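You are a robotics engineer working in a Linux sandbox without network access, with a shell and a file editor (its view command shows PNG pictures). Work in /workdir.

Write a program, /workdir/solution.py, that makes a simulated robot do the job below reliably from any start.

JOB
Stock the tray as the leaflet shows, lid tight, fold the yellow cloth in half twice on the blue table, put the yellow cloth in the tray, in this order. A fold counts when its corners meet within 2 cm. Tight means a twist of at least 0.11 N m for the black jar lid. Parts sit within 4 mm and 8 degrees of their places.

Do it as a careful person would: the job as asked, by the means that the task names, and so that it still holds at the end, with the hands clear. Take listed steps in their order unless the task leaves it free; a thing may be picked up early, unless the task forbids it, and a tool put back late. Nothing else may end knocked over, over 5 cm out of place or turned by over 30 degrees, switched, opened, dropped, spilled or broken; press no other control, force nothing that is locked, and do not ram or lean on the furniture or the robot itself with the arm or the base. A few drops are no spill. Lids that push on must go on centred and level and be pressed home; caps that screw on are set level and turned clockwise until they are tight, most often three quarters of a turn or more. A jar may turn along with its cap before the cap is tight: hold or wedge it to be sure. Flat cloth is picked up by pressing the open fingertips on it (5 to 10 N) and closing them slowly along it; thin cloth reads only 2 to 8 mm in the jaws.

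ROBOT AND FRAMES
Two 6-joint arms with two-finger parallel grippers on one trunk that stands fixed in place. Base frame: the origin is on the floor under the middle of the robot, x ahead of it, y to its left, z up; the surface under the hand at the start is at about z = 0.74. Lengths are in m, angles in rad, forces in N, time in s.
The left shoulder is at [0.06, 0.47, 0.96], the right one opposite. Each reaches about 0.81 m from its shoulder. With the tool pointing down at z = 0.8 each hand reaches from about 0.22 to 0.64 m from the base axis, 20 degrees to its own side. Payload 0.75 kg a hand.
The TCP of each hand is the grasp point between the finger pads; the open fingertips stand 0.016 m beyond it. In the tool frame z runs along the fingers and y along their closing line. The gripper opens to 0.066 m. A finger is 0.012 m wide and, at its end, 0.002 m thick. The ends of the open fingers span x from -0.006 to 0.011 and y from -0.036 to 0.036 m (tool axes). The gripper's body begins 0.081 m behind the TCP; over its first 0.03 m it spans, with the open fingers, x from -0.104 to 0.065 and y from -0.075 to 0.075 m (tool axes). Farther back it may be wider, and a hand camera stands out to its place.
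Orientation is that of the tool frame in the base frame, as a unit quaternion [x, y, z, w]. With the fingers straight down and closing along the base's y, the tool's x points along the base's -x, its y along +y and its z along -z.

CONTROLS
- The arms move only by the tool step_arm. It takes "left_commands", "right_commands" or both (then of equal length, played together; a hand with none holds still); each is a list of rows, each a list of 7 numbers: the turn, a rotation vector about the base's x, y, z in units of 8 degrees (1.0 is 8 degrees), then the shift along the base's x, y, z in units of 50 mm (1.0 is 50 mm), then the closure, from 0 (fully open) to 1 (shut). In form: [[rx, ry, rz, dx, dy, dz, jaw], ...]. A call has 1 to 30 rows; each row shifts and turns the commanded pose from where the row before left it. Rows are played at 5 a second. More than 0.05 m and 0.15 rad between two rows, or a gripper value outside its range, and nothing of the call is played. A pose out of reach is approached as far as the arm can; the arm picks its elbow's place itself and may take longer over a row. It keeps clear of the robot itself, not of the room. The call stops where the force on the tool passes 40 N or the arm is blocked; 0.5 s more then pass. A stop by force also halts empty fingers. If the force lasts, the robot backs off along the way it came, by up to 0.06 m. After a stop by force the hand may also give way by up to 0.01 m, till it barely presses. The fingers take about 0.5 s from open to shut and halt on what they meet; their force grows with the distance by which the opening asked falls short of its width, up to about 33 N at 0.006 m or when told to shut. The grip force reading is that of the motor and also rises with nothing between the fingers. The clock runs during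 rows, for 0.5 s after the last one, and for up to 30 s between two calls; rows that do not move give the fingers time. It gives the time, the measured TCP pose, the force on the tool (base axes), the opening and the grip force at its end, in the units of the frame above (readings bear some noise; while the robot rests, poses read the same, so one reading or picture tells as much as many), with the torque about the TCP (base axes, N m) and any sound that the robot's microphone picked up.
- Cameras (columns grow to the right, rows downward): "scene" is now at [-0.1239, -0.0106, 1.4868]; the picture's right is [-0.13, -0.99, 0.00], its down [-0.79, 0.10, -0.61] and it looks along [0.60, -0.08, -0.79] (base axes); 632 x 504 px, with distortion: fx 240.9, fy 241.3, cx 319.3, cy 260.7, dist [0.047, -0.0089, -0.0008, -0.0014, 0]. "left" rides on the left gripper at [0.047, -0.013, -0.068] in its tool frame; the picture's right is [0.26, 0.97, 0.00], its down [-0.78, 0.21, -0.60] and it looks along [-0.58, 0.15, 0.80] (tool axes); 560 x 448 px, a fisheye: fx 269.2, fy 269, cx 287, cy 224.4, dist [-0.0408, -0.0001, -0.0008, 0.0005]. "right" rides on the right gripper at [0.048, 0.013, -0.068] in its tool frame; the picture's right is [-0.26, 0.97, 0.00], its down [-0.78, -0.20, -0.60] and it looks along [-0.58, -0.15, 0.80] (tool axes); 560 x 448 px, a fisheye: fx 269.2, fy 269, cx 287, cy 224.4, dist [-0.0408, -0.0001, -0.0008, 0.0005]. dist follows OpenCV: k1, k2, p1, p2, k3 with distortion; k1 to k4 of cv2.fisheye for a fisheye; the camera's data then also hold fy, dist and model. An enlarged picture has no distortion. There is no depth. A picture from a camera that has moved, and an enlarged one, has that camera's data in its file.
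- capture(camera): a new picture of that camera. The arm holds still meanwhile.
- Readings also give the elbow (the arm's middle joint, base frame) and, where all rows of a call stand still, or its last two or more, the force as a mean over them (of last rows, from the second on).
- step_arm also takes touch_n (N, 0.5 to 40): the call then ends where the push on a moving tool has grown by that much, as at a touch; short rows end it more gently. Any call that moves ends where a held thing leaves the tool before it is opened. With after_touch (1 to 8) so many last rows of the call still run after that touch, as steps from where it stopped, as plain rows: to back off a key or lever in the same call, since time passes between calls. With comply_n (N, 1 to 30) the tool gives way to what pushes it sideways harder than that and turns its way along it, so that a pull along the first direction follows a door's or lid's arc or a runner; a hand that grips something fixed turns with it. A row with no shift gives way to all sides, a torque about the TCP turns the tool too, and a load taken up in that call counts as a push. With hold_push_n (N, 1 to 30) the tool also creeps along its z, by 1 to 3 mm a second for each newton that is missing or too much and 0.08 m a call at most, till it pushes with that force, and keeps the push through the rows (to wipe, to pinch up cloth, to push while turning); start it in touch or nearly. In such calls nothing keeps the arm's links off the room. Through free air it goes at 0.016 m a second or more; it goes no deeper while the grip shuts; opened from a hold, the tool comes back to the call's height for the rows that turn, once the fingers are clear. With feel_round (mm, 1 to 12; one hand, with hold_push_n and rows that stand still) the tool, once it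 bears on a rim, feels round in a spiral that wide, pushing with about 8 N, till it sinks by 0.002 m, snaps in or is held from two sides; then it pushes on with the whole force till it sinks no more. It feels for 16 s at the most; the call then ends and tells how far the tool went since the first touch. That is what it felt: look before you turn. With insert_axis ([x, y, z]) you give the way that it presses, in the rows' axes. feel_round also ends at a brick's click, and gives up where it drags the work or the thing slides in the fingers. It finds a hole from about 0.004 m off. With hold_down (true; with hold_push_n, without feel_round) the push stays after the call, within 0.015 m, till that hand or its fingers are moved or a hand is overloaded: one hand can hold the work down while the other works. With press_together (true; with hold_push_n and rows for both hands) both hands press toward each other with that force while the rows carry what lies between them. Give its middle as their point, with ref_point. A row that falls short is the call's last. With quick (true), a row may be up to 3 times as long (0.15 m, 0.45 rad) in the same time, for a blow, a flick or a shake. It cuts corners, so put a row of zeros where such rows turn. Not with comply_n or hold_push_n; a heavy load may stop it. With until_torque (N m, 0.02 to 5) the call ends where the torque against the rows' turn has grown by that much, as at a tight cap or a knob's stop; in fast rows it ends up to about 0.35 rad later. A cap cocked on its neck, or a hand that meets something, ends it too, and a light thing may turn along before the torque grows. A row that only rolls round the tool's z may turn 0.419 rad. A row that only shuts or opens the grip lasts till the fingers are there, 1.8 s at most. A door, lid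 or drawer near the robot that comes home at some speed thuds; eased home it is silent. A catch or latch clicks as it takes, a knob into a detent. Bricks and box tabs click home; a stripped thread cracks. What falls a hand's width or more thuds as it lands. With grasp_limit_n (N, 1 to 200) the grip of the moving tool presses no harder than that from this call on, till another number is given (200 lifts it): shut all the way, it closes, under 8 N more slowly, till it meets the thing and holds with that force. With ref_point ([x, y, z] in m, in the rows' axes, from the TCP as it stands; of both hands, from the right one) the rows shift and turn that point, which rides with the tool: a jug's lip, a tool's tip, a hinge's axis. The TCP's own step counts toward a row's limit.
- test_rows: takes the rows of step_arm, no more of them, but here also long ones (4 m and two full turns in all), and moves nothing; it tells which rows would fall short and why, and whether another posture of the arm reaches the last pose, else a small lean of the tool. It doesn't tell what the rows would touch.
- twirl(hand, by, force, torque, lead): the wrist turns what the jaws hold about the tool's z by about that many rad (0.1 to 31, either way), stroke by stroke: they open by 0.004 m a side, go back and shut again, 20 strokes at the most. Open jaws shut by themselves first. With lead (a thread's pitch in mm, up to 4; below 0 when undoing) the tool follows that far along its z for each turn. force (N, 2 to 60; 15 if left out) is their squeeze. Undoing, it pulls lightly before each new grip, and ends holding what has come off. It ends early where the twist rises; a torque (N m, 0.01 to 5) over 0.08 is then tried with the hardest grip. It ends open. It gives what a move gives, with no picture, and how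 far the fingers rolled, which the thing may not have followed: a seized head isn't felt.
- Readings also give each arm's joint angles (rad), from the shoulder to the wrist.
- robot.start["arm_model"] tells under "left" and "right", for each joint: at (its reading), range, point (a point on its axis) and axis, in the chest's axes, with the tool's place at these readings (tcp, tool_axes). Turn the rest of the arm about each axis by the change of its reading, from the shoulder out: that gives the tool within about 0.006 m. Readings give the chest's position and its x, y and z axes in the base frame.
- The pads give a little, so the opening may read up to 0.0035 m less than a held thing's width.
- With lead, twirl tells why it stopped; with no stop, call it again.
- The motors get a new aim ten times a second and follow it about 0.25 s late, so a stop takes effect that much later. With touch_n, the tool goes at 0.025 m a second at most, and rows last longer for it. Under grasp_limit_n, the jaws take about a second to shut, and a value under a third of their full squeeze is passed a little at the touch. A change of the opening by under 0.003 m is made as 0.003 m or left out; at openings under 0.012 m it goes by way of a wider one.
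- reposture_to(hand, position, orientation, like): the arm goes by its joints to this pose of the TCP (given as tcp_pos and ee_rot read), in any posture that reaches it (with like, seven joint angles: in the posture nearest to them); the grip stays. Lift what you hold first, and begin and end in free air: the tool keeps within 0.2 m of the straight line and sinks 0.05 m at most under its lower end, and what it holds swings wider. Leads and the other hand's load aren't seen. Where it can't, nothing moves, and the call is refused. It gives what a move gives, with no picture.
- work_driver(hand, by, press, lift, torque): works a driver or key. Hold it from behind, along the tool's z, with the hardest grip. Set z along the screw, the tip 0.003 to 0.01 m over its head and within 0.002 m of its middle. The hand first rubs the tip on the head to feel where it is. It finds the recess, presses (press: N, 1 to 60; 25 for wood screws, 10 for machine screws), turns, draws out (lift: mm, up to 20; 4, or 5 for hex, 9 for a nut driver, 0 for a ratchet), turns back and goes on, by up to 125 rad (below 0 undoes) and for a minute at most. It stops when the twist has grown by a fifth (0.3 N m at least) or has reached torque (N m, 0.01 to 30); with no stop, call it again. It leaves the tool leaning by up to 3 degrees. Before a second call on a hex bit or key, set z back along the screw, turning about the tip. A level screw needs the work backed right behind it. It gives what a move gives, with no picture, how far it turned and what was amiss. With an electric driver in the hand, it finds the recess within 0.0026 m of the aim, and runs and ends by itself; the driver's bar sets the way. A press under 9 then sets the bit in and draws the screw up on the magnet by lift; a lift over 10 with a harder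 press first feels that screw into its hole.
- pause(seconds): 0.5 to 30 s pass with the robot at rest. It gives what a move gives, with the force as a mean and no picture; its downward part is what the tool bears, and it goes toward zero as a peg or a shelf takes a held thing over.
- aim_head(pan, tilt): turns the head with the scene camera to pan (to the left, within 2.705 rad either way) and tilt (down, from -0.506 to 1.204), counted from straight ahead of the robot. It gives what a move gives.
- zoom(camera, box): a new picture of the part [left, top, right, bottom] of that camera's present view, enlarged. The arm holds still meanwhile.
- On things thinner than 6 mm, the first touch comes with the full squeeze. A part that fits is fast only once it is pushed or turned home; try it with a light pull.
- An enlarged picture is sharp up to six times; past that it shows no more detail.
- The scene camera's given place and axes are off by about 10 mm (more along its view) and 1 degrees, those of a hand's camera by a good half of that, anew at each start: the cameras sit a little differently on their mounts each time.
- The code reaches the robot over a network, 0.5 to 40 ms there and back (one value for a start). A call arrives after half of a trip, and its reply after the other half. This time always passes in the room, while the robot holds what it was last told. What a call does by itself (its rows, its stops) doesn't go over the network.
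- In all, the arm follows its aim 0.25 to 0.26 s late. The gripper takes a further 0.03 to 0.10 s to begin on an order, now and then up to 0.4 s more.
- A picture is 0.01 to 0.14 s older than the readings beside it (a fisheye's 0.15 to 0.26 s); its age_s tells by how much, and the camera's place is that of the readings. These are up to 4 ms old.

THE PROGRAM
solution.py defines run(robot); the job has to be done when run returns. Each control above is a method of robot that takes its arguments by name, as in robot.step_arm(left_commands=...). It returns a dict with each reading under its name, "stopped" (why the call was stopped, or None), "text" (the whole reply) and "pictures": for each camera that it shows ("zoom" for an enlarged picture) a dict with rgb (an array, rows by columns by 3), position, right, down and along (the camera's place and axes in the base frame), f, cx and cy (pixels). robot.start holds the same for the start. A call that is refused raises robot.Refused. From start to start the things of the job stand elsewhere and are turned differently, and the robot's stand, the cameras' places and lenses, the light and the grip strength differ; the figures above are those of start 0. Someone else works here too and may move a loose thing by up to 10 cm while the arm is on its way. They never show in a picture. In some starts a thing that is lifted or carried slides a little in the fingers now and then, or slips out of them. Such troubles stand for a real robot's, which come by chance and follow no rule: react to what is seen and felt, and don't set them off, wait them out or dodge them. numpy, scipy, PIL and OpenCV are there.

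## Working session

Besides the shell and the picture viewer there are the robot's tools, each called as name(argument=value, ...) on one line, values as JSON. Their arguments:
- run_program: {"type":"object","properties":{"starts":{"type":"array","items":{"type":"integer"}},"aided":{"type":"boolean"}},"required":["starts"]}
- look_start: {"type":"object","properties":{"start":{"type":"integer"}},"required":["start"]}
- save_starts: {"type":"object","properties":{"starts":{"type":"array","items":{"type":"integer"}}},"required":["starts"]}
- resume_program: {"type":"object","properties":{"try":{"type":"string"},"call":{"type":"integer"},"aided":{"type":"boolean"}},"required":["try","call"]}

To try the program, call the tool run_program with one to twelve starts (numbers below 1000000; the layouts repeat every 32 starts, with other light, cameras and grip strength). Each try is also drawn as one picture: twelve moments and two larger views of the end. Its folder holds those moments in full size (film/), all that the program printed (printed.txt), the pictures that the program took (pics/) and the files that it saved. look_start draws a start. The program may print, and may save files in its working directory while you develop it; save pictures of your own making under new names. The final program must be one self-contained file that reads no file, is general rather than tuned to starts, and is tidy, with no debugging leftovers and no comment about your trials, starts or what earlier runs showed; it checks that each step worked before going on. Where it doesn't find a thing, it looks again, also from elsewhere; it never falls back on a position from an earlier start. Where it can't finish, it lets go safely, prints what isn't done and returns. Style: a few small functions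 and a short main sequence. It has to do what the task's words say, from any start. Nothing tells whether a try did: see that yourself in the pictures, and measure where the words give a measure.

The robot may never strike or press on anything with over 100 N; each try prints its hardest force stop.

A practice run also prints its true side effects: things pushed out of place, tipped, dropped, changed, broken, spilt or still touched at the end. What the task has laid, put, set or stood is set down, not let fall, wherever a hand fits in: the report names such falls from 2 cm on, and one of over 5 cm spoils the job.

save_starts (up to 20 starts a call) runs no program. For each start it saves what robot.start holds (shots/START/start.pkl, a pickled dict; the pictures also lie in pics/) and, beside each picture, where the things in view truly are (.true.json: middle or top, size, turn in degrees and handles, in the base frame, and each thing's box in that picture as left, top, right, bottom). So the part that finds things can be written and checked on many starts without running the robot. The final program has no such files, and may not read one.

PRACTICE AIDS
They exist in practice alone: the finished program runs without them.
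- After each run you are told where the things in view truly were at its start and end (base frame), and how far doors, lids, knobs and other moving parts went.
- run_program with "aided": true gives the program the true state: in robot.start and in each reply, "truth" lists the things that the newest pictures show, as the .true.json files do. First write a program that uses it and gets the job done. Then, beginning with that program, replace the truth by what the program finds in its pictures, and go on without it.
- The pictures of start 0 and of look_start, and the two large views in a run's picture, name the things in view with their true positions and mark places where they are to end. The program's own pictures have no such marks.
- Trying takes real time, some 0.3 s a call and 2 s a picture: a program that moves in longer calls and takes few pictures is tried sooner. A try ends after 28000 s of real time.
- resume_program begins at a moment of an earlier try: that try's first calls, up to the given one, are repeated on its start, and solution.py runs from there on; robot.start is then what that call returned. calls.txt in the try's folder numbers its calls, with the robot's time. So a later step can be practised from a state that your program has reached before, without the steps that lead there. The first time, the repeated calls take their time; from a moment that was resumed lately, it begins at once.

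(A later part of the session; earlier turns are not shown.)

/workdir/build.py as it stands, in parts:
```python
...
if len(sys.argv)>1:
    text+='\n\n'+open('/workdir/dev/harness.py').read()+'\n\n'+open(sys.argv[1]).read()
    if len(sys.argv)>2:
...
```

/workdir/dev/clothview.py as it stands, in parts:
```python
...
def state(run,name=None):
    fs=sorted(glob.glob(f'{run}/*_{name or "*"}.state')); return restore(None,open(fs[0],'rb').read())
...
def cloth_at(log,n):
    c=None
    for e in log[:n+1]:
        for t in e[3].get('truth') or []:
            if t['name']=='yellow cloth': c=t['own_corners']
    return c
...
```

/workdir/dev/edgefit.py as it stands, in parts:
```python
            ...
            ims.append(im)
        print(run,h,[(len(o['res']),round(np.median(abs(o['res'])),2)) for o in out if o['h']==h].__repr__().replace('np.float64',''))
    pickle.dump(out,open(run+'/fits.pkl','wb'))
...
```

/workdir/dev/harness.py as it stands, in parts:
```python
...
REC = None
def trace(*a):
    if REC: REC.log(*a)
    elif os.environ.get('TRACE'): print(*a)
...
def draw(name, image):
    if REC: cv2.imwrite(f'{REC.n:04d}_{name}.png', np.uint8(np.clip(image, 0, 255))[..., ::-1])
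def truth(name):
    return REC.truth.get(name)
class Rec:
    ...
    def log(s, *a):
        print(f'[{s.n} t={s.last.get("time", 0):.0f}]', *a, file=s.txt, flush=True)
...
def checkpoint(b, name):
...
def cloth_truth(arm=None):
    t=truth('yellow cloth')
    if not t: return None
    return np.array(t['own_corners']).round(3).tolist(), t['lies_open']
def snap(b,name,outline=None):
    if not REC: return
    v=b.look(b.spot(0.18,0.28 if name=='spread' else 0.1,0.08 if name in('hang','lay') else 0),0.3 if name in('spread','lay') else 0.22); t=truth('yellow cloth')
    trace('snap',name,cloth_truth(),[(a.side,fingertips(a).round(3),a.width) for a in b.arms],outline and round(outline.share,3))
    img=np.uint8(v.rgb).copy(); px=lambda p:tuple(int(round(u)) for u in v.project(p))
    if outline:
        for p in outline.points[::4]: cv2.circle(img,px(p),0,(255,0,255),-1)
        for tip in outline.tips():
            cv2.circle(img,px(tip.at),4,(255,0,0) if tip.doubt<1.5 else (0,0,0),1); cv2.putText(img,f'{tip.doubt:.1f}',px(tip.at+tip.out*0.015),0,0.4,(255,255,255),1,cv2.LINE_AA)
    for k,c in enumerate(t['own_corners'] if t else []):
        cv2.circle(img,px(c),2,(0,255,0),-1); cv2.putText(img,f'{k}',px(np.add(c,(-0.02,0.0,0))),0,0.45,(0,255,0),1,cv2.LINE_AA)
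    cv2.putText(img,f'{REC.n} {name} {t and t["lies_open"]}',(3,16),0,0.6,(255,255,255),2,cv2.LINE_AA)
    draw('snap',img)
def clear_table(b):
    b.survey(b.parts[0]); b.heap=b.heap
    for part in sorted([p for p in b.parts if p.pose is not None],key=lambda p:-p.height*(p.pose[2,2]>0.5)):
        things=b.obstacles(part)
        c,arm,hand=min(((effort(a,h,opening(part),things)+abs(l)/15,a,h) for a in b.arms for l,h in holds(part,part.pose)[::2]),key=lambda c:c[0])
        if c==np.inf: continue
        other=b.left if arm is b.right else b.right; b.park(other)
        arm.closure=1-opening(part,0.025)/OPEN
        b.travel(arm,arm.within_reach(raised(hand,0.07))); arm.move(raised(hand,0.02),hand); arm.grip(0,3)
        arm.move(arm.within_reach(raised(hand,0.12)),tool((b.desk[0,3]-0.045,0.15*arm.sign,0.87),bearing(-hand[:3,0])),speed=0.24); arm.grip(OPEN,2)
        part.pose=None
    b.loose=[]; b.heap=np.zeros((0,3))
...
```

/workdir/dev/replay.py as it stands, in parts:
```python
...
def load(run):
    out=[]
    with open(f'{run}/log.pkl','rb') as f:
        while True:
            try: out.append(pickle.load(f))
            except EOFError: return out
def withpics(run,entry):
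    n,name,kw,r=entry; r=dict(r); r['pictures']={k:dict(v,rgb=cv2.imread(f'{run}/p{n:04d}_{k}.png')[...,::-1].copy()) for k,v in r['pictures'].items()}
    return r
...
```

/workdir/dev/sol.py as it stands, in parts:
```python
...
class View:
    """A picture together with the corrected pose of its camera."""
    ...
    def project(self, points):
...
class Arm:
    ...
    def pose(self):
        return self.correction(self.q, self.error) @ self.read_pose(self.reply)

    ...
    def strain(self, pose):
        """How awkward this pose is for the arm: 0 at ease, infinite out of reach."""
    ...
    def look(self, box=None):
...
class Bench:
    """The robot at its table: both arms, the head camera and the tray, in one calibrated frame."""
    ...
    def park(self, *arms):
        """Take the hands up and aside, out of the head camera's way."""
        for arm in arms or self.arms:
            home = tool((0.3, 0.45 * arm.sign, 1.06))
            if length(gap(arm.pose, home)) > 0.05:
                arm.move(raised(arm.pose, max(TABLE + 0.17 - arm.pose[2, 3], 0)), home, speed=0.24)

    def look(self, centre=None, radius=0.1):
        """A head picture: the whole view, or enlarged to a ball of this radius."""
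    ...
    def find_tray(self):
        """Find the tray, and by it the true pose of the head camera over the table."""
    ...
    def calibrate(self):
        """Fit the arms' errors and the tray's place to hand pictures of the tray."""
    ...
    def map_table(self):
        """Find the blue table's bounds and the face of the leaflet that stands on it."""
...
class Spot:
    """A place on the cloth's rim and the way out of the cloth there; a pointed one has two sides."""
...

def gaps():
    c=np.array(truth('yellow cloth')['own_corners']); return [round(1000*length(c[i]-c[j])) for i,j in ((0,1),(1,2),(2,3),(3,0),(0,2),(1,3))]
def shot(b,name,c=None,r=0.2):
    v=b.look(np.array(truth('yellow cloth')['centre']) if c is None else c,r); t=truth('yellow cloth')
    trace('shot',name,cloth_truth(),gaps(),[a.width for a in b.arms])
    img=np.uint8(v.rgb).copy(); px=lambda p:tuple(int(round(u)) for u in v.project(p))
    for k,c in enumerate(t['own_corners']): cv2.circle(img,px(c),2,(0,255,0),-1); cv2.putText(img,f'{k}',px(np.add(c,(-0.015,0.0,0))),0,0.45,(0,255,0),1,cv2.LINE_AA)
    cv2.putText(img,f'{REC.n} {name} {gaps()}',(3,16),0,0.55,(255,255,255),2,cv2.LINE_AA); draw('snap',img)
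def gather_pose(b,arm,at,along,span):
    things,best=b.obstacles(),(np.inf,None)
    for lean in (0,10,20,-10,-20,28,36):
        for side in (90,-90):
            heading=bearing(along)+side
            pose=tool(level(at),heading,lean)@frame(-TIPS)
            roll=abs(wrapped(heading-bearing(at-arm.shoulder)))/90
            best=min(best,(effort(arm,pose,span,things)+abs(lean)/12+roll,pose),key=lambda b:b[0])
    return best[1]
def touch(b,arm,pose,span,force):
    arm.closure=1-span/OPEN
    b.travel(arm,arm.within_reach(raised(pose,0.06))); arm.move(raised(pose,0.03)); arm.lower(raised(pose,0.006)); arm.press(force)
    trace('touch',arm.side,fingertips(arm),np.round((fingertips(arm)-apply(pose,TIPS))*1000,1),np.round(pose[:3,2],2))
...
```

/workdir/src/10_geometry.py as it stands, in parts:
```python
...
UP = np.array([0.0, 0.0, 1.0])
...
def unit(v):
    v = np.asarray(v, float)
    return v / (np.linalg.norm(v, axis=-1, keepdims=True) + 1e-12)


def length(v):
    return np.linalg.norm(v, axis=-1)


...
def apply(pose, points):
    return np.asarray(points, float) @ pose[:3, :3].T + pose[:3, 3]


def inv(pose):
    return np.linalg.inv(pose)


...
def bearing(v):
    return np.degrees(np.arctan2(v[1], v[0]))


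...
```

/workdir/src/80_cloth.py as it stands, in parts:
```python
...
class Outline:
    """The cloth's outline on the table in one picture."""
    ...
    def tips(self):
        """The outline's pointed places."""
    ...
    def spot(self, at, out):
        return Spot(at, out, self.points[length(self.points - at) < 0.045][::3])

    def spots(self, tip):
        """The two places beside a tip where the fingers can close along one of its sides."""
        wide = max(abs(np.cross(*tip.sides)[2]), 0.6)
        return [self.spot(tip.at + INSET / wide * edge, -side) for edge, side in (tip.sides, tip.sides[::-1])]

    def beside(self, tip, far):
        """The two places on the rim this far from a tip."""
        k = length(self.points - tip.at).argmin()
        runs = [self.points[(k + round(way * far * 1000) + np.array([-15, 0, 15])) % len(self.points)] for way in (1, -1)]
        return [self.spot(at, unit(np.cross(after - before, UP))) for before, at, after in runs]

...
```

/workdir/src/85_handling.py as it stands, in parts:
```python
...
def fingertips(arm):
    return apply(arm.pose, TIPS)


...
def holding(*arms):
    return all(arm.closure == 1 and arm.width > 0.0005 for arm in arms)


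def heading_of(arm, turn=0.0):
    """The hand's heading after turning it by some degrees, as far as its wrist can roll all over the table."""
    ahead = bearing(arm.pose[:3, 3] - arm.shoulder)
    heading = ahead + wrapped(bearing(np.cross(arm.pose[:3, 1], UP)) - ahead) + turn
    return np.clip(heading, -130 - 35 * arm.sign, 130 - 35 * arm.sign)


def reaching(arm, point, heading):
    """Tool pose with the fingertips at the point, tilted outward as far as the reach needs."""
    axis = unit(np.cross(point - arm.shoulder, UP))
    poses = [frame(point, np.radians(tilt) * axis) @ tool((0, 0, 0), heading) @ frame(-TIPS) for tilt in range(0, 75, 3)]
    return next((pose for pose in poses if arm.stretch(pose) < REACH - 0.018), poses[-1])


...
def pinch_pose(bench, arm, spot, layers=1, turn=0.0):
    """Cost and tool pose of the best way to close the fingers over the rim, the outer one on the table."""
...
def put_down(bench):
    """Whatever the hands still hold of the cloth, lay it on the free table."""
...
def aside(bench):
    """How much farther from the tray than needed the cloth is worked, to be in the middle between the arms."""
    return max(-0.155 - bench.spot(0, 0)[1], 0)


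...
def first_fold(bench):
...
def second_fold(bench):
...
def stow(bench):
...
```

```bash
cd /workdir; cat > exp/cloth2.py <<'E'
VARIANT={}
def run(robot):
    robot=Rec(robot); b=Bench(robot)
    b.park(); b.find_tray(); b.calibrate(); b.map_table(); clear_table(b); b.park()
    checkpoint(b,'clear')
    k=int(round(robot.start['left_tcp_pos'][0]*1e4)); VARIANT['off']=[0,0.018][k%2]; trace('variant',VARIANT)
    for attempt in range(2):
        try:
            first_fold(b); checkpoint(b,'fold1'); second_fold(b); checkpoint(b,'fold2'); stow(b); b.park(); snap(b,'end'); return
        except Trouble as e:
            print(e); trace('trouble',e); put_down(b)
            if robot.last['time']>400: return
E
python3 - <<'E'
h=open('/workdir/dev/harness.py').read()
a=h.index('def snap('); b=h.index('def clear_table')
h=h[:a]+'''def gaps():
    c=np.array(truth('yellow cloth')['own_corners']); return [round(1000*length(c[i]-c[j])) for i,j in ((0,1),(1,2),(2,3),(3,0),(0,2),(1,3))]
def snap(b,name,outline=None):
    if not REC: return
    if outline and name=='spread': v=outline.view
    elif name=='end': v=b.look(apply(b.tray.pose,(-0.03,0,0)),0.13)
    elif name in('fold1','fold2'): v=b.look(outline.centre,0.16 if name=='fold1' else 0.11)
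    else: v=b.look(b.spot(0.18,0.1 if name!='hang' else -0.1,0.08 if name in('hang','lay') else 0),0.3 if name=='lay' else 0.22)
    t=truth('yellow cloth')
    trace('snap',name,cloth_truth(),gaps(),[(a.side,fingertips(a).round(3),a.width) for a in b.arms if holding(a)])
    img=np.uint8(v.rgb).copy(); px=lambda p:tuple(int(round(u)) for u in v.project(p))
    if outline and name=='spread':
        for p in outline.points[::4]: cv2.circle(img,px(p),0,(255,0,255),-1)
        for tip in outline.tips():
            cv2.circle(img,px(tip.at),4,(255,0,0) if tip.doubt<1.5 else (0,0,0),1); cv2.putText(img,f'{tip.doubt:.1f}',px(tip.at-unit(tip.sides.sum(0))*0.015),0,0.5,(255,255,255),1,cv2.LINE_AA)
    for k,c in enumerate(t['own_corners'] if t else []):
        cv2.circle(img,px(c),2,(0,255,0),-1); cv2.putText(img,f'{k}',px(np.add(c,(-0.015,0.0,0))),0,0.55,(0,255,0),1,cv2.LINE_AA)
    cv2.putText(img,f'{REC.n} {name} {t["lies_open"]} {[g for g in gaps() if g<100] if name not in ("spread","lay") else ""}',(3,20),0,0.7,(255,255,255),2,cv2.LINE_AA)
    draw('snap',img)
'''+h[b:]
open('/workdir/dev/harness.py','w').write(h)
E
python3 build.py exp/cloth2.py; cat > dev/t.py <<'E'
from clothview import *
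import time
for s,ns in ((8,(120,154,159,182)),(0,(119,142,177,181)),(1,(118,141,174)),(2,(140,184,227)),(22,(139,178)),(3,(186,224))):
    run=f'runs/016_start{s}'; b=state(run); log=load(run)
    for n in ns:
        e=log[n]
        if e[1]!='zoom': print('no',s,n); continue
        t0=time.time(); o=Outline(b,View(withpics(run,e)['pictures']['zoom'],b.correction)); c=np.array(cloth_at(log,n))
        for depth in (0.06,0.1):
            end=o.end(-b.desk[:3,0],depth); loc=apply(inv(end.pose),c); loc=loc[np.argsort(-loc[:,0])[:2]]
            print(s,n,depth,'share %.2f width %.3f flaw %.3f dir %.0f'%(o.share,end.width,end.flaw,bearing(end.pose[:3,0])),(loc[:,:2]*1000).round().tolist(),end=' | ')
        tip=min(o.tips(),key=lambda t:t.doubt); print(max(o.points[:,0]).round(2),[round(float(sp.out@unit(sp.at-o.centre)),1) for sp in o.beside(tip,0.09)+o.spots(tip)],round(time.time()-t0,2))
    for a in b.arms:
        a.reply=log[160][3] if 'time' in log[160][3] else a.reply
print([(heading_of(a),a.q) for a in b.arms])
for s in (0,5,8,18):
    b=state(f'runs/016_start{s}'); L,R=b.arms; out=[]
    m=max(0.045,aside(b)+0.045)
    for arm,y,h,drop in ((L,m+0.298,-90,.288),(R,m,90,.288),(R,0.11+aside(b),90,.28)):
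        way = [(0.1, drop + 0.05), (-0.03, drop + 0.03), (-0.03, drop - 0.05), (0.1, drop - 0.09), (drop - 0.025, 0.11),(drop+0.04,0.03),(0.08,0.01)]
        out.append([round(arm.strain(reaching(arm,b.spot(x,y,z),h)),1) for x,z in way])
    sp=lambda x,y,o:Spot(b.spot(x,y),np.array(o,float),None)
    ps=[pinch_pose(b,L,sp(0.05,m+0.298,(-1,0,0))),pinch_pose(b,R,sp(0.05,m,(-1,0,0))),pinch_pose(b,R,sp(0.13,m-0.011,(0,-1,0)),2,-90),pinch_pose(b,R,sp(0.21,0.11+aside(b),(1,0,0)),4)]
    print(s,out,[(round(c,1),p is not None and round(bearing(np.cross(p[:3,1],UP)))) for c,p in ps])
E
python3 dev/t.py 2>&1 | sed 's/np.float64//g'
```

```text
8 120 0.06 share 0.89 width 0.317 flaw 0.003 dir 178 [[-10.0, 159.0], [-10.0, -158.0]] | 8 120 0.1 share 0.89 width 0.317 flaw 0.003 dir 178 [[-10.0, 159.0], [-10.0, -158.0]] | 0.68 [0.9, 0.9, 0.8, 0.7] 0.39
8 154 0.06 share 0.98 width 0.319 flaw 0.010 dir -178 [[-10.0, 158.0], [-13.0, -150.0]] | 8 154 0.1 share 0.98 width 0.319 flaw 0.009 dir -178 [[-10.0, 158.0], [-13.0, -150.0]] | 0.71 [0.9, 0.9, 0.7, 0.7] 0.23
8 159 0.06 share 0.89 width 0.319 flaw 0.010 dir -178 [[-10.0, 159.0], [-13.0, -150.0]] | 8 159 0.1 share 0.89 width 0.319 flaw 0.010 dir -178 [[-10.0, 159.0], [-13.0, -150.0]] | 0.67 [0.9, 0.9, 0.7, 0.7] 0.21
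8 182 0.06 share 0.54 width 0.288 flaw 0.009 dir -140 [[-10.0, 141.0], [-20.0, -134.0]] | 8 182 0.1 share 0.54 width 0.291 flaw 0.009 dir -140 [[-10.0, 143.0], [-20.0, -131.0]] | 0.61 [1.0, 1.0, 0.7, 0.5] 0.21
0 119 0.06 share 0.70 width 0.316 flaw 0.009 dir -141 [[-5.0, -159.0], [-14.0, 158.0]] | 0 119 0.1 share 0.70 width 0.313 flaw 0.008 dir -141 [[-5.0, -158.0], [-14.0, 160.0]] | 0.57 [1.0, 0.8, 0.6, 0.8] 0.21
0 142 0.06 share 0.89 width 0.318 flaw 0.006 dir -175 [[-2.0, 156.0], [-4.0, -159.0]] | 0 142 0.1 share 0.89 width 0.318 flaw 0.006 dir -175 [[-2.0, 155.0], [-4.0, -160.0]] | 0.62 [0.9, 0.9, 0.8, 0.6] 0.21
0 177 0.06 share 0.99 width 0.319 flaw 0.011 dir 175 [[-6.0, 158.0], [-7.0, -151.0]] | 0 177 0.1 share 0.99 width 0.319 flaw 0.011 dir 175 [[-6.0, 158.0], [-7.0, -151.0]] | 0.66 [0.9, 0.9, 0.6, 0.7] 0.2
0 181 0.06 share 0.89 width 0.319 flaw 0.011 dir 175 [[-6.0, 158.0], [-8.0, -151.0]] | 0 181 0.1 share 0.89 width 0.319 flaw 0.011 dir 175 [[-6.0, 158.0], [-8.0, -151.0]] | 0.63 [0.9, 0.9, 0.7, 0.7] 0.21
1 118 0.06 share 0.87 width 0.318 flaw 0.030 dir -160 [[-7.0, -162.0], [-46.0, 128.0]] | 1 118 0.1 share 0.87 width 0.317 flaw 0.031 dir -161 [[-6.0, -161.0], [-48.0, 128.0]] | 0.58 [0.9, 1.0, 0.6, 0.8] 0.21
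1 141 0.06 share 0.98 width 0.316 flaw 0.003 dir -180 [[-5.0, -161.0], [-6.0, 152.0]] | 1 141 0.1 share 0.98 width 0.317 flaw 0.004 dir 180 [[-4.0, -161.0], [-7.0, 152.0]] | 0.62 [0.9, 0.9, 0.7, 0.7] 0.21
1 174 0.06 share 0.99 width 0.319 flaw 0.012 dir -177 [[-8.0, 146.0], [-10.0, -151.0]] | 1 174 0.1 share 0.99 width 0.319 flaw 0.012 dir -177 [[-8.0, 146.0], [-10.0, -151.0]] | 0.66 [0.9, 0.9, 0.7, 0.4] 0.28
2 140 0.06 share 0.98 width 0.315 flaw 0.003 dir 178 [[-1.0, 155.0], [-2.0, -156.0]] | 2 140 0.1 share 0.98 width 0.316 flaw 0.004 dir 178 [[-1.0, 154.0], [-2.0, -157.0]] | 0.63 [0.9, 0.9, 0.6, 0.8] 0.24
2 184 0.06 share 0.90 width 0.315 flaw 0.007 dir 180 [[-2.0, 157.0], [-3.0, -154.0]] | 2 184 0.1 share 0.90 width 0.318 flaw 0.008 dir 179 [[-2.0, -153.0], [-3.0, 158.0]] | 0.64 [0.9, 0.9, 0.7, 0.7] 0.22
2 227 0.06 share 0.89 width 0.317 flaw 0.008 dir 175 [[-2.0, -154.0], [-7.0, 153.0]] | 2 227 0.1 share 0.89 width 0.318 flaw 0.009 dir 175 [[-2.0, -155.0], [-7.0, 153.0]] | 0.63 [0.9, 0.9, 0.7, 0.8] 0.21
22 139 0.06 share 0.92 width 0.317 flaw 0.002 dir 178 [[-1.0, 160.0], [-1.0, -157.0]] | 22 139 0.1 share 0.92 width 0.317 flaw 0.003 dir 178 [[-1.0, 159.0], [-1.0, -157.0]] | 0.67 [0.9, 0.9, 0.7, 0.7] 0.21
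22 178 0.06 share 0.90 width 0.319 flaw 0.009 dir -180 [[-3.0, 155.0], [-5.0, -147.0]] | 22 178 0.1 share 0.90 width 0.319 flaw 0.009 dir -180 [[-3.0, 155.0], [-5.0, -147.0]] | 0.68 [0.9, 0.9, 0.8, 0.6] 0.2
3 186 0.06 share 0.88 width 0.312 flaw 0.007 dir 180 [[2.0, 154.0], [-1.0, -152.0]] | 3 186 0.1 share 0.88 width 0.313 flaw 0.007 dir 180 [[2.0, 154.0], [-1.0, -152.0]] | 0.62 [0.9, 0.9, 0.7, 0.7] 0.22
3 224 0.06 share 0.90 width 0.317 flaw 0.003 dir -176 [[4.0, -157.0], [3.0, 157.0]] | 3 224 0.1 share 0.90 width 0.318 flaw 0.004 dir -176 [[4.0, -157.0], [3.0, 157.0]] | 0.62 [0.9, 0.9, 0.7, 0.8] 0.21
[((-7.7705173755150945), array([0.436, 0.838, 1.222, 0.035, 1.122, 0.278])), ((-5.0267453844570085), array([0.707, 0.969, 0.63 , 0.019, 1.365, 0.782]))]
0 [[(0.1), (0.0), (0.0), (0.1), (0.2), (0.8), (0.1)], [(0.5), (0.0), (0.0), (0.1), (0.7), (0.7), (0.1)], [(0.5), (0.0), (0.0), (0.1), (0.5), (0.7), (0.0)]] [((0.8), -90), ((0.7), 90), ((1.8), -180), ((1.7), 90)]
5 [[(0.2), (0.1), (0.1), (0.2), (0.2), (0.3), (0.2)], [(0.7), (0.5), (0.0), (0.7), (0.7), (0.7), (0.0)], [(0.6), (0.6), (0.5), (0.6), (0.7), (1.5), (0.4)]] [((1.2), -90), ((0.6), 90), ((2.2), -180), ((4.1), 90)]
8 [[(0.1), (0.1), (0.1), (0.1), (0.5), (0.6), (0.1)], [(0.7), (0.1), (0.0), (0.4), (0.7), (0.8), (0.1)], [(0.5), (0.5), (0.3), (0.7), (0.5), (1.6), (0.5)]] [((0.9), -90), ((0.7), 90), ((2.4), -180), ((4.1), 90)]
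18 [[(0.1), (0.0), (0.0), (0.1), (0.2), (0.7), (0.1)], [(0.6), (0.0), (0.0), (0.1), (0.6), (0.6), (0.1)], [(0.6), (0.0), (0.0), (0.1), (0.6), (0.6), (0.1)]] [((0.8), -90), ((0.7), 90), ((1.7), -180), ((1.8), 90)]
```

```bash
cd /workdir && ls && ls runs | tail -20 && wc -l src/*.py exp/*.py dev/harness.py && cat src/80_cloth.py
```

```text
build.py
dev
exp
mont.py
pics
runs
shots
solution.py
src
start0
tab.py
014_start8
015_start0
015_start1
015_start18
015_start2
015_start22
015_start3
015_start5
015_start8
016_start0
016_start1
016_start18
016_start2
016_start22
016_start3
016_start5
016_start8
017_start8
018_start0
019_start8
   93 src/10_geometry.py
  138 src/20_view.py
  243 src/30_arm.py
   80 src/40_tray.py
  147 src/50_parts.py
  202 src/60_bench.py
  214 src/70_stock.py
   94 src/80_cloth.py
  259 src/85_handling.py
   18 exp/cal.py
   26 exp/cloth1.py
   12 exp/cloth2.py
   16 exp/fold1.py
   58 exp/fold2.py
   25 exp/stock.py
    7 exp/survey.py
  100 dev/harness.py
 1732 total
# ---------------------------------------------------------------- seeing the cloth

SIDE, THICK = 0.32, 0.002  # of the square cloth
INSET = 0.011  # how far from a corner its edge is pinched

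Spot = namedtuple("Spot", "at out rim")  # a place on the rim, the way out of the cloth, and the rim round it
Tip = namedtuple("Tip", "at sides doubt")  # the doubt is under 1.5 for a true corner lying flat
End = namedtuple("End", "pose width flaw")  # x points out of the middle of a square end; how far it is from square


class Outline:
    """The cloth's outline on the table in one picture."""

    def __init__(self, bench, view, centre=(0.53, 0.1), radius=0.46, height=THICK):
        grid = plane_grid(np.subtract(centre[:2], radius), np.add(centre[:2], radius), 0.001, TABLE + height)
        pixels = view.project(grid)
        rgb = sample(view.smooth, pixels)
        yellow = (rgb[..., 0] + rgb[..., 1] - 2 * rgb[..., 2]) / (rgb.sum(-1) + 15) > 0.17
        shown = view.contains(pixels) & bench.on_table(grid, 0.002) & ~bench.tray.covers(grid - (0.012, 0, 0), 0.014)
        yellow = cv2.morphologyEx(np.uint8(yellow & shown & (rgb.sum(-1) > 75)), cv2.MORPH_OPEN, np.ones((2, 2)), anchor=(0, 0))
        rims = cv2.findContours(largest(yellow > 0), cv2.RETR_EXTERNAL, cv2.CHAIN_APPROX_NONE)[0]
        if not rims or len(rims[0]) < 100:
            raise Trouble("the cloth was not found")
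        j, i = rims[0][:, 0].T
        self.share, self.centre = cv2.contourArea(rims[0]) / 1e6 / SIDE ** 2, grid[i, j].mean(0)
        free = cv2.erode(np.uint8(shown), np.ones((5, 5)), borderValue=0)[i, j] & ~view.hidden(grid[i, j])
        along = np.cumsum(np.r_[0, length(np.diff(cv2.blur(grid[i, j], (1, 5)), axis=0))])
        even = np.searchsorted(along, np.arange(0, along[-1], 0.001))
        self.points, self.free, self.view = grid[i, j][even], free[even] > 0, view

    def tips(self):
        """The outline's pointed places."""
        points = self.points
        before, after = np.roll(points, 12, 0) - points, np.roll(points, -12, 0) - points
        sharp = (unit(before) * unit(after)).sum(1)
        peaks = sharp == np.max([np.roll(sharp, k) for k in range(-10, 11)], 0)
        for k in np.flatnonzero(peaks & (sharp > -0.7) & (np.cross(before, after)[:, 2] < 0)):
            arms = [(k + way * np.arange(4, 24)) % len(points) for way in (1, -1)]
            if self.free[np.concatenate(arms)].all():
                middles = np.array([points[arm].mean(0) for arm in arms])
                sides = unit([np.linspace(-1, 1, len(arm)) @ (points[arm] - points[k]) for arm in arms])
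                bent = max(np.cross(points[arm] - middle, side)[:, 2].std() for arm, middle, side in zip(arms, middles, sides))
                meet = middles[0] + sides[0] * np.linalg.lstsq(sides.T * [1, -1], middles[1] - middles[0], rcond=None)[0][0]
                blunt, angle = length(points - meet).min(), np.degrees(np.arccos(np.clip(sides[0] @ sides[1], -1, 1)))
                at = meet if blunt < 0.003 else points[k]
                doubt = max(blunt + 2 * bent - 0.003, 0) / 0.002 + abs(angle - 90) / 10 + self.creases(at, sides)
                yield Tip(at, sides, doubt)

    def creases(self, at, sides):
        """How strongly shadows of folds or other layers show just inside a tip."""
        patch = at + plane_grid((0.004, 0.004), (0.036, 0.036), 0.001, 0)[..., :2] @ sides
        shade = np.log(blur(sample(self.view.rgb, self.view.project(patch))[..., :2].sum(-1), 1.5) + 1)
        return np.clip((np.percentile(np.hypot(*np.gradient(shade)), 95) - 0.01) / 0.015, 0, 2.5)

    def spot(self, at, out):
        return Spot(at, out, self.points[length(self.points - at) < 0.045][::3])

    def spots(self, tip):
        """The two places beside a tip where the fingers can close along one of its sides."""
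        wide = max(abs(np.cross(*tip.sides)[2]), 0.6)
        return [self.spot(tip.at + INSET / wide * edge, -side) for edge, side in (tip.sides, tip.sides[::-1])]

    def beside(self, tip, far):
        """The two places on the rim this far from a tip."""
        k = length(self.points - tip.at).argmin()
        runs = [self.points[(k + round(way * far * 1000) + np.array([-15, 0, 15])) % len(self.points)] for way in (1, -1)]
        return [self.spot(at, unit(np.cross(after - before, UP))) for before, at, after in runs]

    def shift_of(self, spot):
        """How far the rim round a spot has to be shifted to lie on this outline, and how well it then does."""
        shifts = plane_grid((-0.03, -0.03), (0.03, 0.03), 0.001, 0).reshape(-1, 3)
        misses = np.minimum(cKDTree(self.points).query(spot.rim + shifts[:, None])[0], 0.006).mean(1)
        best = (misses + 0.04 * length(shifts)).argmin()
        return shifts[best], misses[best]

    def end(self, out, depth=0.1):
        """The best fit of a square end that faces about this way."""
        fits = []
        for turn in np.radians(bearing(out) + np.arange(-40, 40.1, 0.5)):
            x, y, _ = apply(frame(turn=-turn * UP), self.points).T
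            x, y = x[x > x.max() - depth], y[x > x.max() - depth]
            front, left, right = (np.median(v[v > v.max() - 0.015]) for v in (x, y, -y))
            misses = np.abs([x - front, y - left, y + right]).min(0)
            pose = frame(turn=turn * UP) @ frame((front, (left - right) / 2, self.centre[2]))
            fits.append((np.minimum(misses, 0.008).mean(), pose, left + right))
        _, pose, width = min(fits, key=lambda fit: fit[0])
        edge = apply(pose, np.linspace(-0.5, 0.5, 30)[:, None] * (0, width, 0))
        return End(pose, width, cKDTree(self.points).query(edge)[0].max())


def see_cloth(bench, layers=1):
    return Outline(bench, bench.look(bench.spot(0.2, 0.3), 0.33), height=THICK * layers)
```

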